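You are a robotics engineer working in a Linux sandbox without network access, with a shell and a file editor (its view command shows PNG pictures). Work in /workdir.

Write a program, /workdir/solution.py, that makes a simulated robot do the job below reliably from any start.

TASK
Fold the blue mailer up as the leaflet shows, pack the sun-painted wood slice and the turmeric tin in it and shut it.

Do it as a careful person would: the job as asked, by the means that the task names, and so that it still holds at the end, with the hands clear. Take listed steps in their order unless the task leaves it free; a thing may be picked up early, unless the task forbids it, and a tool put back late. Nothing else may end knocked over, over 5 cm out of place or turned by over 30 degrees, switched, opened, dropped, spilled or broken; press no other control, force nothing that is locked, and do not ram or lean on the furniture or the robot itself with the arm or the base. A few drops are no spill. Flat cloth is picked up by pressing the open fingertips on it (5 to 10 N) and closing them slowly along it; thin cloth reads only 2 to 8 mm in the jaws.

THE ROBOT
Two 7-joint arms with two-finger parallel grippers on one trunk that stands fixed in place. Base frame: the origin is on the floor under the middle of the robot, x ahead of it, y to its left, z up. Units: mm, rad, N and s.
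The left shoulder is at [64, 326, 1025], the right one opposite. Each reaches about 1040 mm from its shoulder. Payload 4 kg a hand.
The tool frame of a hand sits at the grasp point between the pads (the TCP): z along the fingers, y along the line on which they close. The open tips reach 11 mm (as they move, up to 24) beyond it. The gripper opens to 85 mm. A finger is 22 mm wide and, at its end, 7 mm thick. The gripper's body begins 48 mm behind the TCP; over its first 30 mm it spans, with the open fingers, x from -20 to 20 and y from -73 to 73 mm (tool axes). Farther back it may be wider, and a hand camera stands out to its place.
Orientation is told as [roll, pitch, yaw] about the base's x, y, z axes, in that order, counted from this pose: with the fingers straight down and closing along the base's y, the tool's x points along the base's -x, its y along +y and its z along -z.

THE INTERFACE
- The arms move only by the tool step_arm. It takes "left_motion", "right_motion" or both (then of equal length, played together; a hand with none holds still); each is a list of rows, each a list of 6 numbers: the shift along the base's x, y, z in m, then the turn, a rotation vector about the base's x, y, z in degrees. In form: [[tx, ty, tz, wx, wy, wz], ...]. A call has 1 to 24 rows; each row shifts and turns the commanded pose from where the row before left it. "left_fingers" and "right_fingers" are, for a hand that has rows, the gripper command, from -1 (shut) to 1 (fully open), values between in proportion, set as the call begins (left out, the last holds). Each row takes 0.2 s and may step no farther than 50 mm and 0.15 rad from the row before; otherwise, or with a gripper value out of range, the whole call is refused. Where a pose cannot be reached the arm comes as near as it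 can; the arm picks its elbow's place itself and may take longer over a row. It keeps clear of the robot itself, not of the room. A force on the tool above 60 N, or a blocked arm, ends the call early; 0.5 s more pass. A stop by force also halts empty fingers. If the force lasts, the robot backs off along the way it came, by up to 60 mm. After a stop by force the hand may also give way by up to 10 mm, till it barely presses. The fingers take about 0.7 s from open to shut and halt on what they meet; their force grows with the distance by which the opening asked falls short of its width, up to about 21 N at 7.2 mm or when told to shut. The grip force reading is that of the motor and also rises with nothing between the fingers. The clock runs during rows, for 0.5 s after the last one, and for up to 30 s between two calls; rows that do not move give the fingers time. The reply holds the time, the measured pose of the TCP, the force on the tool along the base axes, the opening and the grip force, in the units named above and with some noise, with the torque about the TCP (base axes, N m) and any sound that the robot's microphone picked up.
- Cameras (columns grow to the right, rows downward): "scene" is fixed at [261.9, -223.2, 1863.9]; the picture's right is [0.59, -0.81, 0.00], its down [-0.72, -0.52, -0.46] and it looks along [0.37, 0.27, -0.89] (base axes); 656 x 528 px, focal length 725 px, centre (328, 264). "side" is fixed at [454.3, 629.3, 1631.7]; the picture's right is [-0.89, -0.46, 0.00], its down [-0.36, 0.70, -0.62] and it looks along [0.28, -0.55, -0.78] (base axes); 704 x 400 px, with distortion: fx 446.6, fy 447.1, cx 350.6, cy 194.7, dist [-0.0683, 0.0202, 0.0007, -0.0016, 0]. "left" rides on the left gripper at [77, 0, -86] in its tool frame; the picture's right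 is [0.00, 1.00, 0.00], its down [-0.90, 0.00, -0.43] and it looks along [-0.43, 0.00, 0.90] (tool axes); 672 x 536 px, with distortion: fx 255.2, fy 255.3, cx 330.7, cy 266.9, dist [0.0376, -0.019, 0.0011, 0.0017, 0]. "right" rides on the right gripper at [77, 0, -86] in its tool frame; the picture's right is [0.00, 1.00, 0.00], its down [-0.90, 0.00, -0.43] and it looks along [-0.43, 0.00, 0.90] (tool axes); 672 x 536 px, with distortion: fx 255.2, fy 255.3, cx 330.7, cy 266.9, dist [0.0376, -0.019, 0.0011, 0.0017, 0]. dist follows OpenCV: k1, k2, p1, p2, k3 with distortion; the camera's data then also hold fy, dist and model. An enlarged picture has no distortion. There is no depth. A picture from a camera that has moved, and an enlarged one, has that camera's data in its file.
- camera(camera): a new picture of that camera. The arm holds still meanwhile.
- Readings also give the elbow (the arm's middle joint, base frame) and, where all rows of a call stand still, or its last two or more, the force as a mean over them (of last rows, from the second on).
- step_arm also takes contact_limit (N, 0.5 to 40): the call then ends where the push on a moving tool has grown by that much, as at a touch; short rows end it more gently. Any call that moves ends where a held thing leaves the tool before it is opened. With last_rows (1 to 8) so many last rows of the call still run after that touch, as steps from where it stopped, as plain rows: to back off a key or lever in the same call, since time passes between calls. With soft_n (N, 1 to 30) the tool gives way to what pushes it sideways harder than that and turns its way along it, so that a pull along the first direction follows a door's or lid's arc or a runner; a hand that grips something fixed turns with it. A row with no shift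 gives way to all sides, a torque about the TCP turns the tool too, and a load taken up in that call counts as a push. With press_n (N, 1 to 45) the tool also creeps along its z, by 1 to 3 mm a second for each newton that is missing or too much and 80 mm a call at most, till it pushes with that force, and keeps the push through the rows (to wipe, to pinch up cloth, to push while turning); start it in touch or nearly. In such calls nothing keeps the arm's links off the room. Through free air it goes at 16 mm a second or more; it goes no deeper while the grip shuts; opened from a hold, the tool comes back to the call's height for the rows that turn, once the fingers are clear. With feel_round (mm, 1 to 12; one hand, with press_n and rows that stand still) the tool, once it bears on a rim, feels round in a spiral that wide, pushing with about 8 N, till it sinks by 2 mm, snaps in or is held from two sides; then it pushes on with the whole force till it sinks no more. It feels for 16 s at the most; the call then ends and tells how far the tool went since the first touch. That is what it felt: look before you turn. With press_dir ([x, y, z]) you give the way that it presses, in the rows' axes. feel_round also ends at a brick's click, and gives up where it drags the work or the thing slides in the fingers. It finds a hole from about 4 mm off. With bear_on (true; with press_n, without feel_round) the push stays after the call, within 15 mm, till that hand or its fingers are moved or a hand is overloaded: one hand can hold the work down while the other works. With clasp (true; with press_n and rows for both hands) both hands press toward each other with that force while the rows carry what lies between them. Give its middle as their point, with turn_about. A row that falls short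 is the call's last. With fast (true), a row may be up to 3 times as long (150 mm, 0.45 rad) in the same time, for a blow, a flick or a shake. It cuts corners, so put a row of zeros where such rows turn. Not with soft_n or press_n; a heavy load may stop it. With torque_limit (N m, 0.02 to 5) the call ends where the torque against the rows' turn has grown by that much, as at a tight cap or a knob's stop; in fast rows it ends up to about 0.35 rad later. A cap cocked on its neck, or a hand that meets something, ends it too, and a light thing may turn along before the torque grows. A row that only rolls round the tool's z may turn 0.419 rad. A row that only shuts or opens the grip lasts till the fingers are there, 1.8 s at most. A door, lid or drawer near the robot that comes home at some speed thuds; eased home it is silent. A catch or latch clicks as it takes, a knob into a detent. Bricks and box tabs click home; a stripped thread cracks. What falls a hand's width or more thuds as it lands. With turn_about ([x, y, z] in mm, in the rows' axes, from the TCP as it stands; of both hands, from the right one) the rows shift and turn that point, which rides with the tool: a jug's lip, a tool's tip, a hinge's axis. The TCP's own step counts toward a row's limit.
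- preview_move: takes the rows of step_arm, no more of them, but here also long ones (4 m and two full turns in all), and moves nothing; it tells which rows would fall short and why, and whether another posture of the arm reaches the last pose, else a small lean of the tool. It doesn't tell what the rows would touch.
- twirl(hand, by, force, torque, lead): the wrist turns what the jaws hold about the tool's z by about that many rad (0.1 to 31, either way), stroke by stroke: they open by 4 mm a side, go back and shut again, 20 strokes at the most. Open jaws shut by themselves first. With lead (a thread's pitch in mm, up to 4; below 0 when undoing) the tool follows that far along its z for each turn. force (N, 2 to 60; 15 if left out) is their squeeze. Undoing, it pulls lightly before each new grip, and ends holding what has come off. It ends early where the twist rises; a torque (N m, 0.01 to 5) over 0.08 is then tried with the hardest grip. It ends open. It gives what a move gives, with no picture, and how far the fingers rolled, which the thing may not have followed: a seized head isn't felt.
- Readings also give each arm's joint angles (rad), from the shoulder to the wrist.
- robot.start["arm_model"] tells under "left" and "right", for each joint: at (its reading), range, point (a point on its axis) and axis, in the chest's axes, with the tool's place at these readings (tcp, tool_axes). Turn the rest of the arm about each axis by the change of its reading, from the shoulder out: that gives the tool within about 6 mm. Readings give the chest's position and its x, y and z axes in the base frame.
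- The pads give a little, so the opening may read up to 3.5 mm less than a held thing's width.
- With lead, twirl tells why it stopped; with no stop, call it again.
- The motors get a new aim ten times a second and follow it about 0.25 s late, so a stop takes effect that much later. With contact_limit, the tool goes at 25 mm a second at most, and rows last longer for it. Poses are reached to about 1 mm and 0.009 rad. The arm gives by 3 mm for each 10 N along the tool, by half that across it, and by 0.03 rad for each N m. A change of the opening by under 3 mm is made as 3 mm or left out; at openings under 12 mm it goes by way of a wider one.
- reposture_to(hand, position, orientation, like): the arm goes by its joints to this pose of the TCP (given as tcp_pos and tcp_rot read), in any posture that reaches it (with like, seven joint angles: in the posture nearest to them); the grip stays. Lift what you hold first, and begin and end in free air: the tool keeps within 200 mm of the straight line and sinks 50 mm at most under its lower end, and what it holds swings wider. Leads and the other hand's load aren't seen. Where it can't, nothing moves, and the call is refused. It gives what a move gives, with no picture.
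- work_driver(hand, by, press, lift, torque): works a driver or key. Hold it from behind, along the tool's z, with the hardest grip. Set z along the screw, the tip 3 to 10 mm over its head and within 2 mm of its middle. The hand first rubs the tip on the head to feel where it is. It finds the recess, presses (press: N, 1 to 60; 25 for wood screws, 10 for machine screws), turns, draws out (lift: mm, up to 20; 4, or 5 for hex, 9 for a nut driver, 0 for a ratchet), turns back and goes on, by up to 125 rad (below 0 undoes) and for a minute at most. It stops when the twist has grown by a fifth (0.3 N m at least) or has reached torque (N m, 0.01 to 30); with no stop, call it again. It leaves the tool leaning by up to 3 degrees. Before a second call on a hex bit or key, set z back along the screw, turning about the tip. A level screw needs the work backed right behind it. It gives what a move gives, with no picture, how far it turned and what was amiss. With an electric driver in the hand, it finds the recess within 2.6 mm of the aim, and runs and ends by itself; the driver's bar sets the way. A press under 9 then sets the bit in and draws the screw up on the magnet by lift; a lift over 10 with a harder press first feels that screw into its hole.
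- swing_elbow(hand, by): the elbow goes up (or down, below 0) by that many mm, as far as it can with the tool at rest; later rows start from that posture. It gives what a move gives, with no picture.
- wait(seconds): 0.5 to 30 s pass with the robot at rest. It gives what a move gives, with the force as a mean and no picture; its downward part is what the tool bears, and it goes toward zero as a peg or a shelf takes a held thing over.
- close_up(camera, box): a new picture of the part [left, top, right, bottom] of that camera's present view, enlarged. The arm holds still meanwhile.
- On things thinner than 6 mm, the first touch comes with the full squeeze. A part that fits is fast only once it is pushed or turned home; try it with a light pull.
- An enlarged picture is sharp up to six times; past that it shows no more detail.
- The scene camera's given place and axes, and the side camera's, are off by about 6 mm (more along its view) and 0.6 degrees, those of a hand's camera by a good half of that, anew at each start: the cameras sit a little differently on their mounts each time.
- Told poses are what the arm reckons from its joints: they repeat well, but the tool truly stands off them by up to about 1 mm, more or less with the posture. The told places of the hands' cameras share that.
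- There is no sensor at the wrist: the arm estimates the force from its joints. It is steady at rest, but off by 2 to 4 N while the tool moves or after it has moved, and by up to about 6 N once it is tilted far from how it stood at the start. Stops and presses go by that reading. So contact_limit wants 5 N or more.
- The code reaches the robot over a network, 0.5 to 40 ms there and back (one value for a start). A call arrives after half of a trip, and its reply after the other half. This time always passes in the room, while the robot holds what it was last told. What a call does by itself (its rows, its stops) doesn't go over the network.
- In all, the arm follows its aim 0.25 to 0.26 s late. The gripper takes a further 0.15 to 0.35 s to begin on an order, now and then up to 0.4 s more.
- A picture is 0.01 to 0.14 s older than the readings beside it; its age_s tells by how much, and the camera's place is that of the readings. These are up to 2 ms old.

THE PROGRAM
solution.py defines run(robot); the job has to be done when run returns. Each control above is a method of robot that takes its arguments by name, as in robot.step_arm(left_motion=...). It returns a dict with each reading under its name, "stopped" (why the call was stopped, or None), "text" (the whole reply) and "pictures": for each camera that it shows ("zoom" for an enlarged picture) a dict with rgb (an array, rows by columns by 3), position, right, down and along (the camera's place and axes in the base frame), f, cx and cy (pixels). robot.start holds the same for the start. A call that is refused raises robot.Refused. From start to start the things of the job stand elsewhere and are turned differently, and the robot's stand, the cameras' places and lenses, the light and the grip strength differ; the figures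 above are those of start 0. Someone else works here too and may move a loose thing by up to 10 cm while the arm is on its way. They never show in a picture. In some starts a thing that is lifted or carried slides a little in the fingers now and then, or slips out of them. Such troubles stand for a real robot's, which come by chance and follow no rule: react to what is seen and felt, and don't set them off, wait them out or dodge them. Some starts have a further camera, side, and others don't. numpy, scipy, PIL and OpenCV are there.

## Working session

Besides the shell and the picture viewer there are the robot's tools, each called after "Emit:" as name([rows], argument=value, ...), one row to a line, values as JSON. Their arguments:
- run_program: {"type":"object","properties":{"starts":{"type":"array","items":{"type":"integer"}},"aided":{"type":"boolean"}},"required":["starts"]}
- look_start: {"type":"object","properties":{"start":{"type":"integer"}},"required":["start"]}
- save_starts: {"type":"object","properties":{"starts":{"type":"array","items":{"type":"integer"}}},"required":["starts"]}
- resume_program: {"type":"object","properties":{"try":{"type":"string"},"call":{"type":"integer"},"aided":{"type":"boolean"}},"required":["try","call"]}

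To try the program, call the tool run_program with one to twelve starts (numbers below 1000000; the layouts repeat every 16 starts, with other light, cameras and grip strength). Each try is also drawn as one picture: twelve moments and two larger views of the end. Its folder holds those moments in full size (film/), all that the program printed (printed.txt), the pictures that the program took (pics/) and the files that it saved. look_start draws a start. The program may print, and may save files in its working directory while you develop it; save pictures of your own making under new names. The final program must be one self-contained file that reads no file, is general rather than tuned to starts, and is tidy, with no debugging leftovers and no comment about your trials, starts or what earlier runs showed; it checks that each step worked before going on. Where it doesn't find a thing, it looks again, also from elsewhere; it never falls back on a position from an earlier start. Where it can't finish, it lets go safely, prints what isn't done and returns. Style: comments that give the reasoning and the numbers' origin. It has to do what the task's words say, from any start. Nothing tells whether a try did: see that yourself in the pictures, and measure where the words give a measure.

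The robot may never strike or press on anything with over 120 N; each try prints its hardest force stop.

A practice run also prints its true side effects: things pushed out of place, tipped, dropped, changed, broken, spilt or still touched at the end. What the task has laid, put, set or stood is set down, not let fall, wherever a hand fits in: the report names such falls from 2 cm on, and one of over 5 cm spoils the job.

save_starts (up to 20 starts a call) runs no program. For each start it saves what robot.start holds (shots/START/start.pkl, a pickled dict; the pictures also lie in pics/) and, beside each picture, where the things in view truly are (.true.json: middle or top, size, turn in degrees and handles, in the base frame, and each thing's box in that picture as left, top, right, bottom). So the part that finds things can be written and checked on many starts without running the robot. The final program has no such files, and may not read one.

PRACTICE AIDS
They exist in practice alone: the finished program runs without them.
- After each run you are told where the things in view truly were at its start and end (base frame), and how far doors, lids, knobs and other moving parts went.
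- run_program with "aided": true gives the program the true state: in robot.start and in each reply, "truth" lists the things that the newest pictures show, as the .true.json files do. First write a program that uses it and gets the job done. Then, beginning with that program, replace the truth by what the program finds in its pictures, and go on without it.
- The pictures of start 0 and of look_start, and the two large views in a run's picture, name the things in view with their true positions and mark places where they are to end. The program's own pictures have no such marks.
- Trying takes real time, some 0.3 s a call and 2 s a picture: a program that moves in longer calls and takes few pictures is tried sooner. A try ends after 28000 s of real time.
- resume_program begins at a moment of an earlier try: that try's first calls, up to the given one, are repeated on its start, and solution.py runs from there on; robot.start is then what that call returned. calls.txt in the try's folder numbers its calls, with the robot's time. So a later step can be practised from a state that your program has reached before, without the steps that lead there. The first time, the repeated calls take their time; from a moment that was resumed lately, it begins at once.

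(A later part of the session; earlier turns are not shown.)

```bash
cd /workdir && ls && cat dev/lib0.py && cat dev/e1.py && cat dev/mont.py && ls runs
```

```text
dev
pics
runs
shots
solution.py
start0
tools_sum.py
import numpy as np, pickle, json
from PIL import Image
from scipy.spatial.transform import Rotation as Rot
R0=np.diag([-1.,1.,-1.])
def rpy(r): return Rot.from_euler('xyz',r).as_matrix()@R0
def rx(a): return Rot.from_euler('x',a,degrees=True).as_matrix()
def ry(a): return Rot.from_euler('y',a,degrees=True).as_matrix()
def rz(a): return Rot.from_euler('z',a,degrees=True).as_matrix()
V=lambda *a: np.array(a,float)
class Bot:
    def __init__(s,robot):
        s.r=robot; s.last=robot.start; s.n=0
        s.cmd={h:s.meas(h) for h in('left','right')}
    def meas(s,h): return np.array(s.last[h+'_tcp_pos'],float), rpy(s.last[h+'_tcp_rot'])
    def F(s,h): return np.array(s.last[h+'_contact_force'])
    def go(s,grip={},step=40,turn=0.13,hold=0,kw={},**paths):
        n=max(len(p) for p in paths.values())
        rows={h:[] for h in paths}
        for i in range(n):
            d={}
            for h,p in paths.items():
                q,R=p[min(i,len(p)-1)]; c,C=s.cmd[h]
                d[h]=(np.array(q)-c,Rot.from_matrix(R@C.T).as_rotvec()); s.cmd[h]=(np.array(q,float),R)
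            k=max(1,max(int(np.ceil(max(np.linalg.norm(a)/step,np.linalg.norm(b)/turn))) for a,b in d.values()))
            for h,(a,b) in d.items(): rows[h]+=[[*map(float,a/k/1000),*map(float,np.degrees(b)/k)]]*k
        for h in rows: rows[h]+=[[0.]*6]*hold
        N=len(next(iter(rows.values())))
        for i in range(0,N,24):
            a={h+'_motion':rows[h][i:i+24] for h in rows}
            a.update({h+'_fingers':g for h,g in grip.items()})
            s.last=s.r.step_arm(**a,**kw); s.n+=1
            if s.last['stopped']:
                print('STOP',s.last['stopped'][:70])
                for h in paths: s.cmd[h]=s.meas(h)
                break
        return s.last
    def pic(s,c,name=None,box=None):
        r=s.r.close_up(camera=c,box=box) if box is not None else s.r.camera(camera=c); s.n+=1
        p=r['pictures']['zoom' if box is not None else c]
        if name:
            Image.fromarray(p['rgb']).save(name+'.png'); pickle.dump(p,open(name+'.pkl','wb'))
        s.truth=r.get('truth')
        return p
class Arm:
    def __init__(s,m,chest):
        s.q0=np.array(m['at']); s.lim=np.array(m['range']); s.P=np.array(m['point'])+chest
        s.A=np.array(m['axis']); s.A/=np.linalg.norm(s.A,axis=1)[:,None]
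        s.p=np.array(m['tcp'])+chest; s.R=np.array(m['tool_axes']).T
    def fk(s,q):
        R=np.eye(3); t=np.zeros(3); P=[];A=[]
        Qs=Rot.from_rotvec(s.A*(q-s.q0)[:,None]).as_matrix()
        for i in range(7):
            P.append(R@s.P[i]+t);A.append(R@s.A[i])
            t=t+R@(s.P[i]-Qs[i]@s.P[i]); R=R@Qs[i]
        return R@s.p+t,R@s.R,np.array(P),np.array(A)
    def ik(s,p,R,q=None,bias=0.1,it=80):
        best=None
        for q7 in ([None] if q is not None else (-2,0,2)):
            x=np.array(q,float) if q7 is None else V(-.4,.8,0,1.2,0,1.1,q7)
            for k in range(it):
                c,C,P,A=s.fk(x)
                e=np.r_[(p-c)/300,Rot.from_matrix(R@C.T).as_rotvec()]
                J=np.r_[np.cross(A,c-P).T/300,A.T]
                Ji=J.T@np.linalg.inv(J@J.T+1e-4*np.eye(6))
                g=-bias*x*V(0,0,1,0,.5,.3,.1)*(k<it-15)
                d=Ji@e+(np.eye(7)-Ji@J)@g
                x=np.clip(x+d*min(1,.4/(np.abs(d).max()+1e-9)),s.lim[:,0]+.02,s.lim[:,1]-.02)
            err=np.linalg.norm(e)*300
            if best is None or err<best[1]-.5: best=(x,err)
        return best
def arms():
    st=pickle.load(open('/workdir/shots/0/start.pkl','rb'))
    return {h:Arm(st['arm_model'][h],np.array(st['chest position'])) for h in('left','right')}
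def repost(b,h,p,R):
    q,e=ARMS[h].ik(p,R)
    b.last=b.r.reposture_to(hand=h,position=list(map(float,p)),orientation=list(map(float,Rot.from_matrix(R@R0.T).as_euler('xyz'))),like=list(map(float,q))); b.n+=1
    b.cmd[h]=b.meas(h)
    print('repost',h,np.round(q,2),round(e,1),b.last[h+'_joint angles'],b.last[h+'_tcp_pos'],b.last['stopped'])
def tool(z,x):
    z=np.array(z,float); z/=np.linalg.norm(z); x=np.array(x,float); x-=z*(x@z); x/=np.linalg.norm(x)
    return np.c_[x,np.cross(z,x),z]
def say(b,*hs,tag=''):
    for h in hs:
        L=b.last; c=b.cmd[h][0]
        print(f"[{b.n}] {tag} {h[0]} t={L['clock']} d={np.round(np.array(L[h+'_tcp_pos'])-c,1)} F={L[h+'_contact_force']} w={L[h+'_grip_width']}",[l for l in L['text'].split('\n') if 'reach' in l or 'sound' in l or 'heard' in l or 'clear' in l])
def angs(b):
    t=b.last.get('truth') or b.truth
    return {x['name'].replace('blue mailer ',''):x.get('now',(x.get('centre'),x.get('yaw'),x.get('tilt'))) for x in t if 'mailer' in x['name'] and 'inside' not in x['name']}
ARMS=arms()
def project(p,X):
    d=np.asarray(X,float)-p['position']; z=d@p['along']; x=d@p['right']/z; y=d@p['down']/z
    if 'dist' in p:
        k1,k2,p1,p2,k3=p['dist']; r=x*x+y*y; g=1+r*(k1+r*(k2+r*k3))
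        x,y=x*g+2*p1*x*y+p2*(r+2*x*x),y*g+p1*(r+2*y*y)+2*p2*x*y
    return np.stack([p['f']*x+p['cx'],p.get('fy',p['f'])*y+p['cy']],-1)
def rectify(p,O,ex,ey,xr,yr,s,grid=10):
    import cv2
    xs=np.arange(xr[0],xr[1],1/s); ys=np.arange(yr[1],yr[0],-1/s)
    X=O+xs[None,:,None]*np.array(ex)+ys[:,None,None]*np.array(ey)
    m=(project(p,X)-.5).astype(np.float32)
    im=cv2.remap(p['rgb'],m[...,0],m[...,1],cv2.INTER_CUBIC).copy()
    if grid:
        o=im.copy()
        for x in range(int(np.ceil(xr[0]/grid))*grid,int(xr[1]),grid):
            c=int(round((x-xr[0])*s)); cv2.line(o,(c,0),(c,9999),(255,255,0) if x%50 else (255,0,0),1)
            if x%(2*grid)==0: cv2.putText(im,str(x),(c,10),0,.35,(255,255,255)); cv2.putText(o,str(x),(c,10),0,.35,(255,255,255))
        for y in range(int(np.ceil(yr[0]/grid))*grid,int(yr[1]),grid):
            c=int(round((yr[1]-y)*s)); cv2.line(o,(0,c),(9999,c),(255,255,0) if y%50 else (255,0,0),1)
            if y%(2*grid)==0: cv2.putText(im,str(y),(0,c),0,.35,(255,255,255)); cv2.putText(o,str(y),(0,c),0,.35,(255,255,255))
        im=cv2.addWeighted(im,.7,o,.3,0)
    return im
BO=V(622,9,740); BR=rz(0.8)
def at(p,z,x,off=(0,0,24)):
    R=BR@tool(z,x); return BO+BR@np.array(p,float)-R@np.array(off,float),R
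def tipof(b,h,off=(0,0,24)):
    p,R=b.meas(h); return np.round(BR.T@(p+R@np.array(off,float)-BO),1)
def sync(b,h): b.cmd[h]=b.meas(h)
def A(b,*names):
    a=angs(b); return {n:a.get(n) for n in names+('blue mailer',)}
sd=lambda a:np.sin(np.radians(a)); cd=lambda a:np.cos(np.radians(a))
def reach(w): return 24-13*(max(w,0)/85)**2.6
def GW(w): return float(np.clip(w/42.5-1,-1,1))
def fix(b,h,pose,**k):
    sync(b,h); b.go(**{h:[pose]},**k)
def st(b,h,tag,*names):
    a=angs(b); m=a.get('blue mailer'); L=b.last
    print(f"[{b.n}] {tag} d={np.round(np.array(L[h+'_tcp_pos'])-b.cmd[h][0],1)} F={L[h+'_contact_force']}",[a.get(n) for n in names],m and (m[0],m[1],m[2]),*[l[:120] for l in L['text'].split('\n') if 'reach' in l or 'sound' in l or 'hear' in l or 'clear' in l or 'click' in l])
def lean(h,pose,F):
    """pose commanded so that the tool pushes with F (box axes)"""
    p,R=pose; r=p-V(60,330 if h=='left' else -330,p[2]); r/=np.linalg.norm(r); z=V(0,0,1)
    C=.87*np.eye(3)-.07*np.outer(r,r)-.31*np.outer(z,z)+.22*(np.outer(r,z)+np.outer(z,r))
    return p+C@(BR@np.array(F,float)),R
def run(robot):
    global BO,BR
    b=Bot(robot); N=('front wall','left front ear')
    X=(1,0,0); Y=(0,1,0); dn=(0,0,-1); o=(-11,0,24)
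    repost(b,'right',*at((56,-170,120),dn,X,o)); repost(b,'left',*at((56,170,120),dn,X,o))
    def two(u,z,F=(0,0,0)): return dict(left=[lean('left',at((u,170,z),dn,X,o),F)],right=[lean('right',at((u,-170,z),dn,X,o),F)])
    b.go(**two(56,8),grip={'left':-1,'right':-1},hold=2)
    b.go(**two(56,0,(0,0,-3)),step=4)
    b.go(**two(47.5-50,0,(-2,0,-3)),step=6,hold=1); st(b,'left','pulled')
    b.go(**two(5,120)); st(b,'left','up')
    m=angs(b)['blue mailer']; BO=V(*m[0][:2],740); BR=rz(m[1]+90)
    print('CUT',b.n)
    zr=(0,sd(30),-cd(30)); o=(-11,0,reach(68))
    b.go(right=[at((0,-45,120),zr,Y),at((0,-45,10),zr,Y,o)],grip={'right':GW(68)},hold=2)
    H=at((0,-45,1.5),zr,Y,o)
    b.go(right=[H,lean('right',H,(-3,0,-25))],hold=2,step=4); say(b,'right')
    off=(11,0,24); zl=(sd(40),0,-cd(40))
    b.go(left=[at((-125,50,80),zl,X,off),at((-125,50,-12),zl,X,off),at((-103,50,-10),zl,X,off)],hold=1); st(b,'left','under',*N)
    def P(a):
        be=max(0,40-a*.45); z=(sd(be),0,-cd(be))
        return at((-51.5-59*cd(a),50,59*sd(a)),z,X,(11,0,12))
    def out(a):
        p,R=P(a); return p+BR@V(-45*sd(a)-10,0,-25*cd(a)*(a<80)),R
    for a in (5,10,15,20,30,45,60):
        b.go(left=[P(a)],hold=2,step=4); st(b,'left',a,*N)
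    b.pic('right','r60')
    b.go(left=[out(60)],hold=2,step=8); st(b,'left','out',*N)
    b.last=robot.wait(seconds=5); st(b,'left','wait',*N)
    for a in (45,60,75,90):
        b.go(left=[P(a)],hold=2,step=4); st(b,'left',a,*N)
    b.go(left=[out(90)],hold=2,step=8); st(b,'left','out',*N)
    b.last=robot.wait(seconds=5); st(b,'left','wait',*N)
    b.last=robot.wait(seconds=25); st(b,'left','wait',*N)
    b.pic('right','r90')
import sys,glob,os
from PIL import Image, ImageDraw
# usage: mont.py run cols width names...
run=glob.glob(f'/workdir/runs/{int(sys.argv[1]):03d}_*')[0]; cols=int(sys.argv[2]); w=int(sys.argv[3])
fs=[]
for n in sys.argv[4:]: fs+=sorted(glob.glob(f'{run}/{n}.png'))
ims=[Image.open(f).convert('RGB') for f in fs]
h=max(int(i.size[1]*w/i.size[0]) for i in ims)
W=Image.new('RGB',(cols*w,h*((len(ims)+cols-1)//cols)))
for k,(f,i) in enumerate(zip(fs,ims)):
    i=i.resize((w,int(i.size[1]*w/i.size[0])),Image.LANCZOS); ImageDraw.Draw(i).text((3,3),os.path.basename(f)[:-4],fill=(255,255,0))
    W.paste(i,(k%cols*w,k//cols*h))
W.save('/workdir/pics/m.png')
002_start0
003_start0
004_start0
005_start0
006_start0
007_start0
008_start0
009_start0
010_start0
011_start0
012_start0
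013_start0
014_start0
```

View /workdir/start0/pics/000_scene.png

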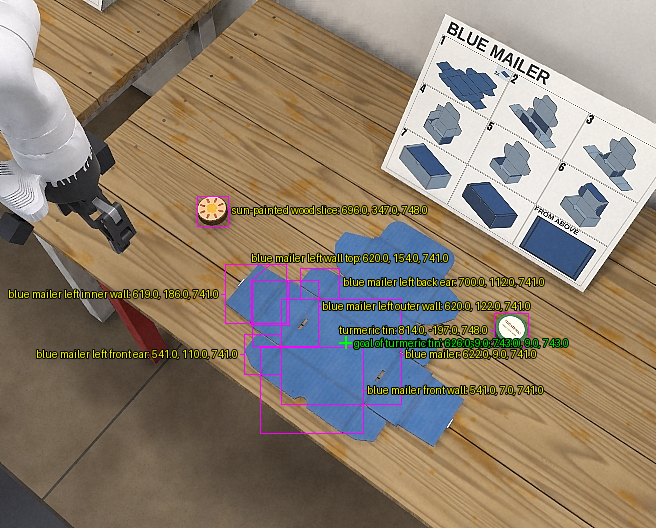

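```bash
cd /workdir && ls pics runs/002_start0 runs/005_start0 runs/014_start0 shots/0 shots/0/pics; cat shots/0/pics/000_scene.true.json | head -c 5000
```

```text
pics:
all_scene.png
blank.png
leaf.png
m.png
m2.png

runs/002_start0:
calls.txt
film
film.png
pics
printed.txt
solution.py

runs/005_start0:
calls.txt
film
film.png
g1.pkl
g1.png
g2.pkl
g2.png
h1.pkl
h1.png
h1a.pkl
h1a.png
h2.pkl
h2.png
h2a.pkl
h2a.png
h3.pkl
h3.png
h4.pkl
h4.png
pics
printed.txt
solution.py

runs/014_start0:
calls.txt
film
film.png
pics
printed.txt
r60.pkl
r60.png
r90.pkl
r90.png
solution.py

shots/0:
pics
start.pkl

shots/0/pics:
000_left.json
000_left.png
000_left.true.json
000_right.json
000_right.png
000_right.true.json
000_scene.json
000_scene.png
000_scene.true.json
000_side.json
000_side.png
000_side.true.json
{"time_s": 0.0, "things": [{"name": "blue mailer", "centre": [622.0, 9.0, 741.0], "size": [166.0, 103.0, 3.0], "yaw": -89.0, "tilt": 0, "foot_top_z": [740.0, 743.0], "box": [281, 299, 401, 404]}, {"name": "sun-painted wood slice", "centre": [696.0, 347.0, 748.0], "size": [54.0, 54.0, 16.0], "yaw": -61.0, "tilt": 0, "foot_top_z": [740.0, 756.0], "box": [197, 196, 228, 226]}, {"name": "blue mailer inside", "top": [626.0, 9.0, 743.0], "size": [122.0, 76.0], "yaw": -89.0}, {"name": "turmeric tin", "centre": [814.0, -197.0, 748.0], "size": [53.0, 53.0, 17.0], "yaw": -102.0, "tilt": 0, "foot_top_z": [740.0, 757.0], "box": [494, 313, 528, 347]}, {"name": "blue mailer left inner wall", "centre": [619.0, 186.0, 741.0], "handles": [[619.0, 208.0, 741.0]], "moves": "turns", "axis": [1.0, 0.01, 0.0], "pivot": [620.0, 158.0, 741.0], "now": -0.0, "shut_open": [90.0, 0.0], "box": [225, 264, 286, 323]}, {"name": "blue mailer left front ear", "centre": [541.0, 110.0, 741.0], "handles": [[544.0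, 127.0, 741.0]], "moves": "turns", "axis": [1.0, 0.01, 0.0], "pivot": [539.0, 87.0, 741.0], "now": -0.0, "shut_open": [90.0, 0.0], "box": [244, 334, 281, 374]}, {"name": "blue mailer left wall top", "centre": [620.0, 154.0, 741.0], "moves": "turns", "axis": [1.0, 0.01, 0.0], "pivot": [620.0, 151.0, 741.0], "now": -0.0, "shut_open": [90.0, 0.0], "box": [251, 280, 289, 325]}, {"name": "blue mailer left outer wall", "centre": [620.0, 122.0, 741.0], "moves": "turns", "axis": [1.0, 0.01, 0.0], "pivot": [621.0, 92.0, 741.0], "now": -0.0, "shut_open": [90.0, 0.0], "box": [252, 280, 318, 346]}, {"name": "blue mailer front wall", "centre": [541.0, 7.0, 741.0], "moves": "turns", "axis": [-0.01, 1.0, 0.0], "pivot": [570.0, 8.0, 741.0], "now": 0.0, "shut_open": [90.0, 0.0], "box": [260, 347, 363, 433]}, {"name": "blue mailer left back ear", "centre": [700.0, 112.0, 741.0], "handles": [[696.0, 129.0, 741.0]], "moves": "turns", "axis": [1.0, 0.01, 0.0], "pivot": [702.0, 90.0, 741.0], "now": 0.0, "shut_open": [90.0, 0.0], "box": [300, 268, 339, 299]}]}
```

View /workdir/pics/leaf.png

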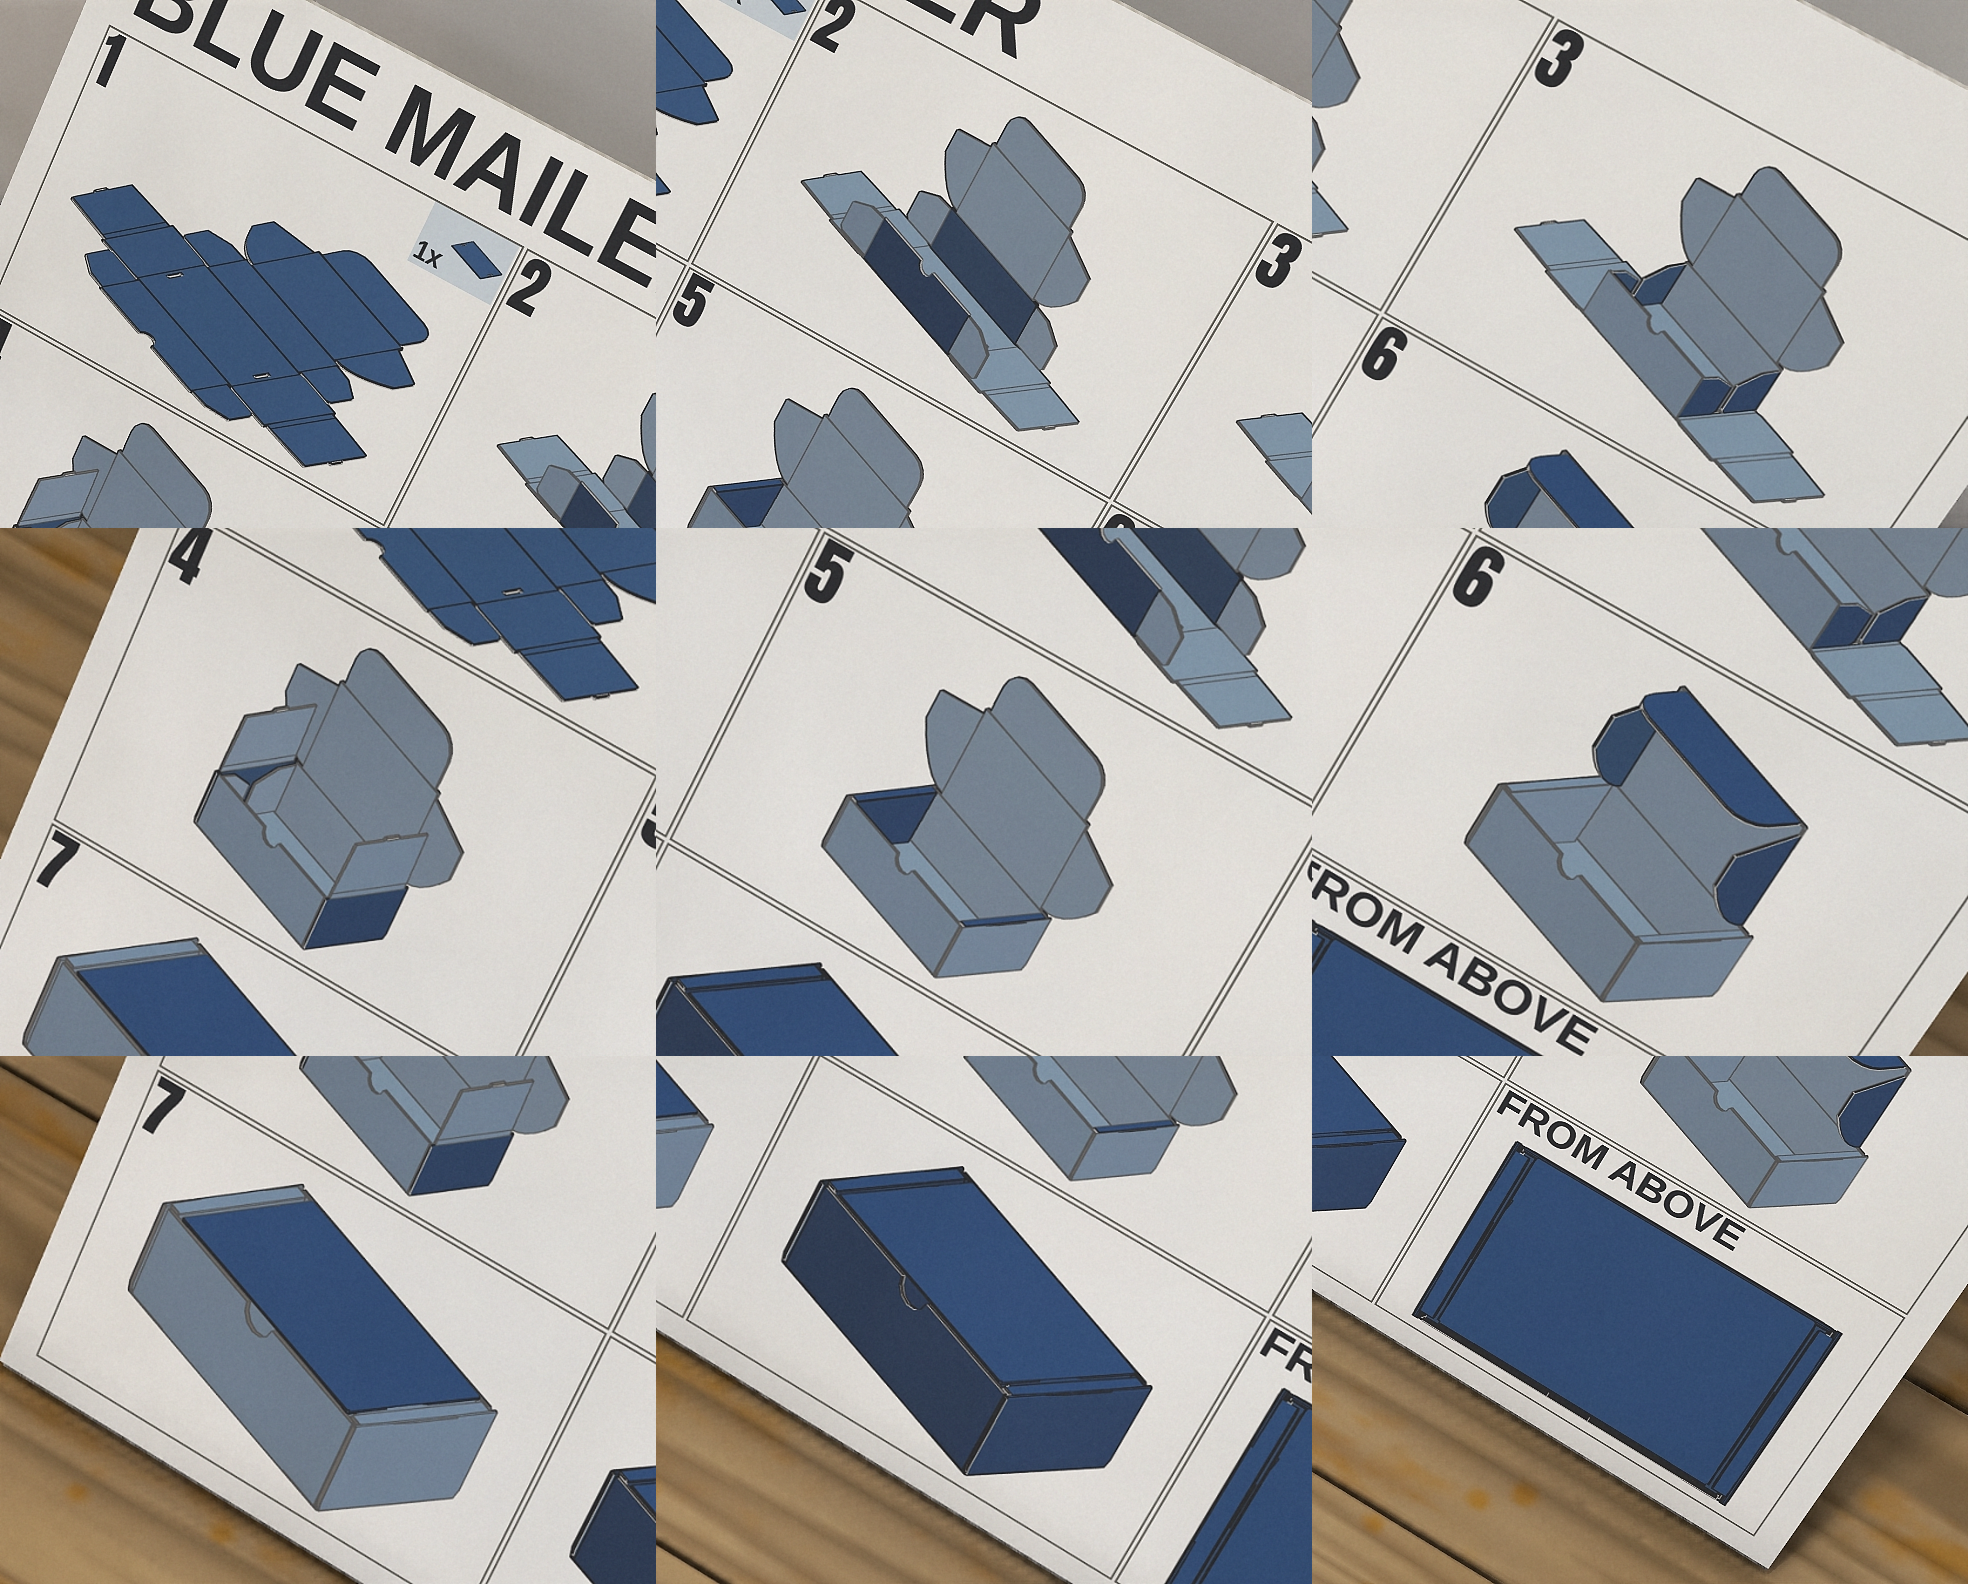

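View /workdir/pics/blank.png

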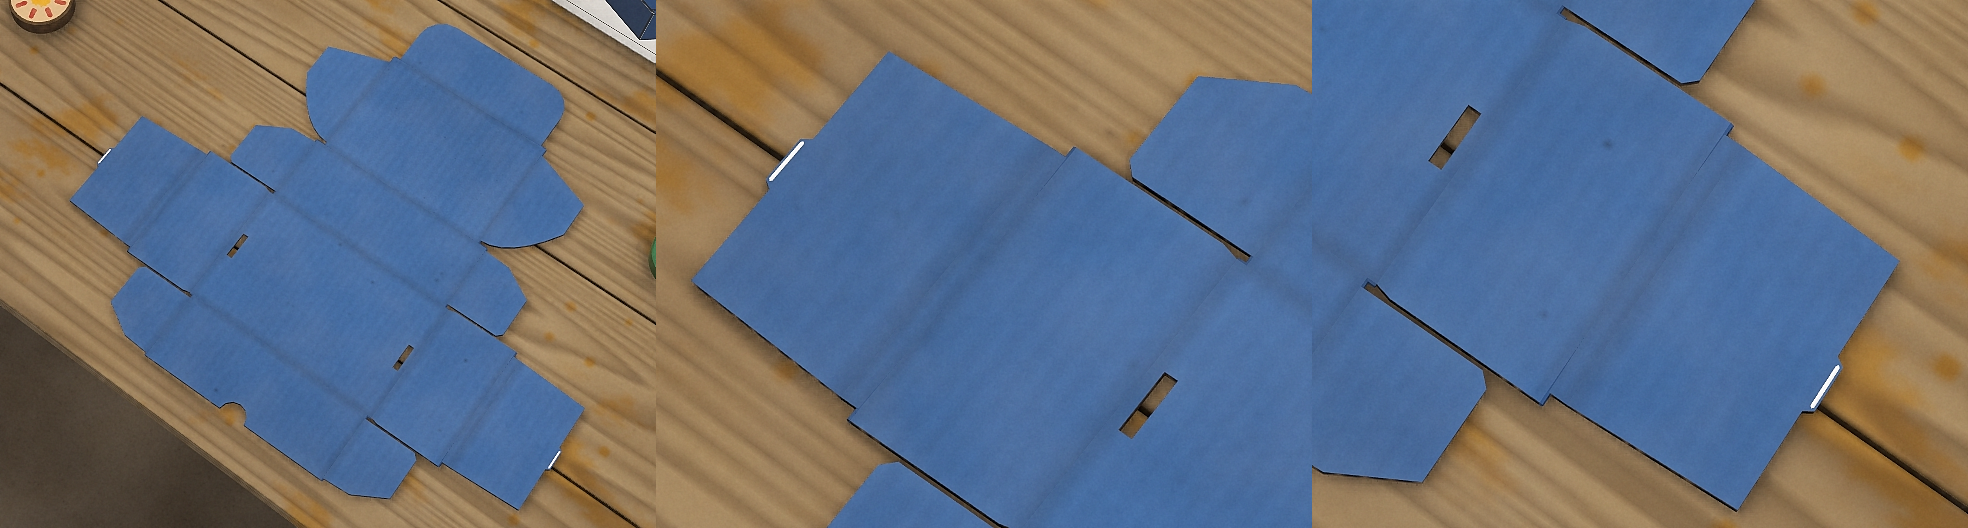

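View /workdir/runs/014_start0/film.png

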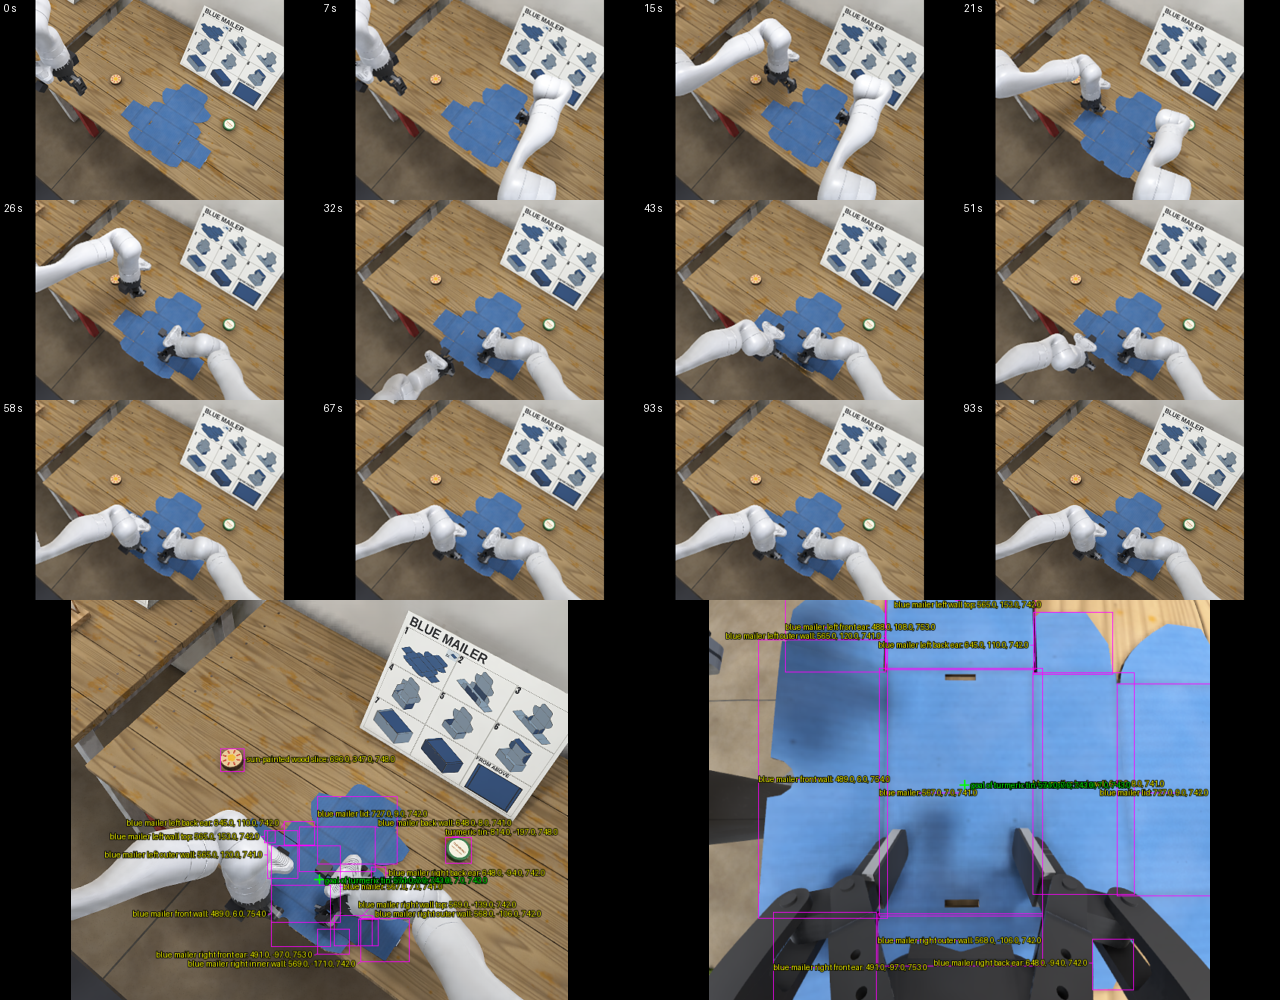

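```bash
cd /workdir && cat dev/fitc.py | head -60; cat runs/005_start0/printed.txt | head -30; python3 -c "
import pickle
for n in ['g1','g2','h1','h2','h3','h4','h1a','h2a']:
    p=pickle.load(open(f'runs/005_start0/{n}.pkl','rb')); print(n,{k:(v.shape if k=='rgb' else v) for k,v in p.items()})
"; python3 dev/mont.py 5 4 450 'h?' 'h?a' 'g?'
```

```text
import sys; sys.path.insert(0,'/workdir/dev')
from lib0 import *
from scipy.optimize import least_squares
np.set_printoptions(precision=3,suppress=True,linewidth=150)
D=pickle.load(open('/workdir/runs/012_start0/comp.pkl','rb'))
for d in D:
    c,C,P,Ax=ARMS[d['h']].fk(np.array(d['q'])); tip=c+C[:,2]*24
    d['J']=np.cross(Ax,c-P).T; d['Jt']=np.cross(Ax,tip-P).T; d['Jw']=Ax.T
def res(x,show=False):
    r=[]
    for d in D:
        k=np.abs(x[:7])*1e-6
        F=d['F']-x[7+6*d['i']:10+6*d['i']]
        dq=k*(d['Jt'].T@F)
        r+=list(d['J']@dq-(d['p']-d['c'])+x[10+6*d['i']:13+6*d['i']])
        r+=list(100*(d['Jw']@dq-Rot.from_matrix(d['R']@d['C'].T).as_rotvec()))
    return np.r_[r,x[7:]*.3]
s=least_squares(res,np.r_[np.ones(7),np.zeros(24)])
print(1e3/np.abs(s.x[:7]),s.x[7:],np.sqrt(np.mean(s.fun**2)))
for i in range(4):
    d=[d for d in D if d['i']==i][3]; print(d['Jt']@np.diag(np.abs(s.x[:7])*1e-6)@d['Jt'].T, Rot.from_matrix(d['R']@d['C'].T).as_rotvec(), d['F'])
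repost left [ 0.32  0.66  0.    1.06 -0.    1.42 -0.32] 0.0 [0.325, 0.663, 0.009, 1.056, -0.003, 1.424, -0.316] [600.3, 149.9, 1000.3] None
[2]  l t=9.5 d=[-0.1  0.3 -0.1] F=[0.7, 1.8, -0.3] w=85.3 []
dict_keys(['stopped', 'text', 'clock', 'left_tcp_pos', 'left_tcp_rot', 'left_contact_force', 'left_moment', 'left_grip_width', 'left_grip_force', 'left_joint angles', 'left_elbow', 'right_tcp_pos', 'right_tcp_rot', 'right_contact_force', 'right_moment', 'right_grip_width', 'right_grip_force', 'right_joint angles', 'right_elbow', "left joints allow a turn about the tool's z of", 'chest position', 'chest axes', 'truth', 'pictures'])
{'blue mailer': ([622.0, 9.0, 741.0], -89.0, 0), 'back wall': -0.0, 'front wall': 0.0, 'left outer wall': -0.0, 'right outer wall': -0.0, 'left back ear': 0.0, 'right back ear': 0.0, 'left front ear': -0.0, 'right front ear': -0.0, 'lid': -0.0, 'left wall top': -0.0, 'right wall top': -0.0, 'left lid wing': 0.0}
{'blue mailer': ([622.0, 9.0, 741.0], -89.0, 0), 'back wall': -0.0, 'front wall': 0.0, 'left outer wall': -0.0, 'right outer wall': -0.0, 'left back ear': 0.0, 'right back ear': 0.0, 'left front ear': -0.0, 'right front ear': -0.0, 'lid': -0.0, 'left wall top': -0.0, 'right wall top': -0.0, 'left lid wing': 0.0}
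[5]  l t=11.1 d=[-0.7  0.2 -0.8] F=[0.0, 2.1, 0.1] w=85.3 []
{'blue mailer': ([622.0, 9.0, 741.0], -89.0, 0), 'back wall': -0.0, 'lid': -0.0, 'right back ear': 0.0, 'left back ear': 0.0, 'right outer wall': -0.0, 'left outer wall': -0.0, 'right lid wing': 0.0, 'left lid wing': 0.0, 'front wall': 0.0, 'right wall top': -0.0, 'left wall top': -0.0, 'tuck flap': -0.0}
[8]  l t=13.7 d=[ 0.2 -0.2  0.4] F=[1.8, 1.6, 0.3] w=0.0 []
repost right [ 0.14  0.68 -0.    1.36  0.    1.1  -0.15] 0.0 [0.134, 0.682, -0.021, 1.36, 0.017, 1.1, -0.162] [599.7, -250.0, 899.7] None
[13]  r t=24.5 d=[0.3 0.2 0.2] F=[-3.3, 0.9, -1.6] w=85.3 []
g1 {'position': array([ 454.3,  629.3, 1631.7]), 'right': array([-0.8902, -0.4556,  0.    ]), 'down': array([-0.3571,  0.6977, -0.621 ]), 'along': array([ 0.2829, -0.5528, -0.7838]), 'f': 878.0, 'cx': 292.9, 'cy': 147.9, 'age_s': 0.081, 'rgb': (397, 704, 3)}
g2 {'position': array([ 261.9, -223.2, 1863.9]), 'right': array([ 0.5895, -0.8077,  0.    ]), 'down': array([-0.7182, -0.5242, -0.4575]), 'along': array([ 0.3695,  0.2697, -0.8892]), 'f': 1595.7, 'cx': 389.6, 'cy': 294.8, 'age_s': 0.106, 'rgb': (528, 656, 3)}
h1 {'position': array([ 688.3,   10.6, 1054.3]), 'right': array([ 0.0038, -1.    ,  0.0026]), 'down': array([-0.9888, -0.0033,  0.1488]), 'along': array([-0.1488, -0.0031, -0.9888]), 'f': 255.2, 'cx': 330.7, 'cy': 266.9, 'fy': 255.3, 'dist': array([ 0.0376, -0.019 ,  0.0011,  0.0017,  0.    ]), 'model': 'radial', 'age_s': 0.051, 'rgb': (536, 672, 3)}
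h2 {'position': array([ 722. ,   11.2, 1059.8]), 'right': array([ 0.0041, -1.    ,  0.007 ]), 'down': array([-1.    , -0.0041, -0.0022]), 'along': array([ 0.0022, -0.007 , -1.    ]), 'f': 255.2, 'cx': 330.7, 'cy': 266.9, 'fy': 255.3, 'dist': array([ 0.0376, -0.019 ,  0.0011,  0.0017,  0.    ]), 'model': 'radial', 'age_s': 0.038, 'rgb': (536, 672, 3)}
h3 {'position': array([697.2,  99.9, 936. ]), 'right': array([-0.0013, -1.    ,  0.0047]), 'down': array([-0.9031,  0.0032,  0.4295]), 'along': array([-0.4295, -0.0037, -0.9031]), 'f': 255.2, 'cx': 330.7, 'cy': 266.9, 'fy': 255.3, 'dist': array([ 0.0376, -0.019 ,  0.0011,  0.0017,  0.    ]), 'model': 'radial', 'age_s': 0.048, 'rgb': (536, 672, 3)}
h4 {'position': array([ 697.4, -219.8,  879.9]), 'right': array([ 0.0036, -0.5738, -0.8189]), 'down': array([-0.9011, -0.357 ,  0.2461]), 'along': array([-0.4336,  0.7371, -0.5183]), 'f': 255.2, 'cx': 330.7, 'cy': 266.9, 'fy': 255.3, 'dist': array([ 0.0376, -0.019 ,  0.0011,  0.0017,  0.    ]), 'model': 'radial', 'age_s': 0.032, 'rgb': (536, 672, 3)}
h1a {'position': array([ 687.7,   10.3, 1054.2]), 'right': array([ 0.0022, -1.    ,  0.0043]), 'down': array([-0.9891, -0.0016,  0.1472]), 'along': array([-0.1472, -0.0045, -0.9891]), 'f': 526.6, 'cx': 328.4, 'cy': 424.7, 'age_s': 0.034, 'rgb': (538, 672, 3)}
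h2a {'position': array([ 721.9,   10. , 1060.5]), 'right': array([ 0.0037, -1.    ,  0.0035]), 'down': array([-1.    , -0.0037, -0.0072]), 'along': array([ 0.0072, -0.0035, -1.    ]), 'f': 526.1, 'cx': 328.3, 'cy': 343.6, 'age_s': 0.054, 'rgb': (538, 672, 3)}
```

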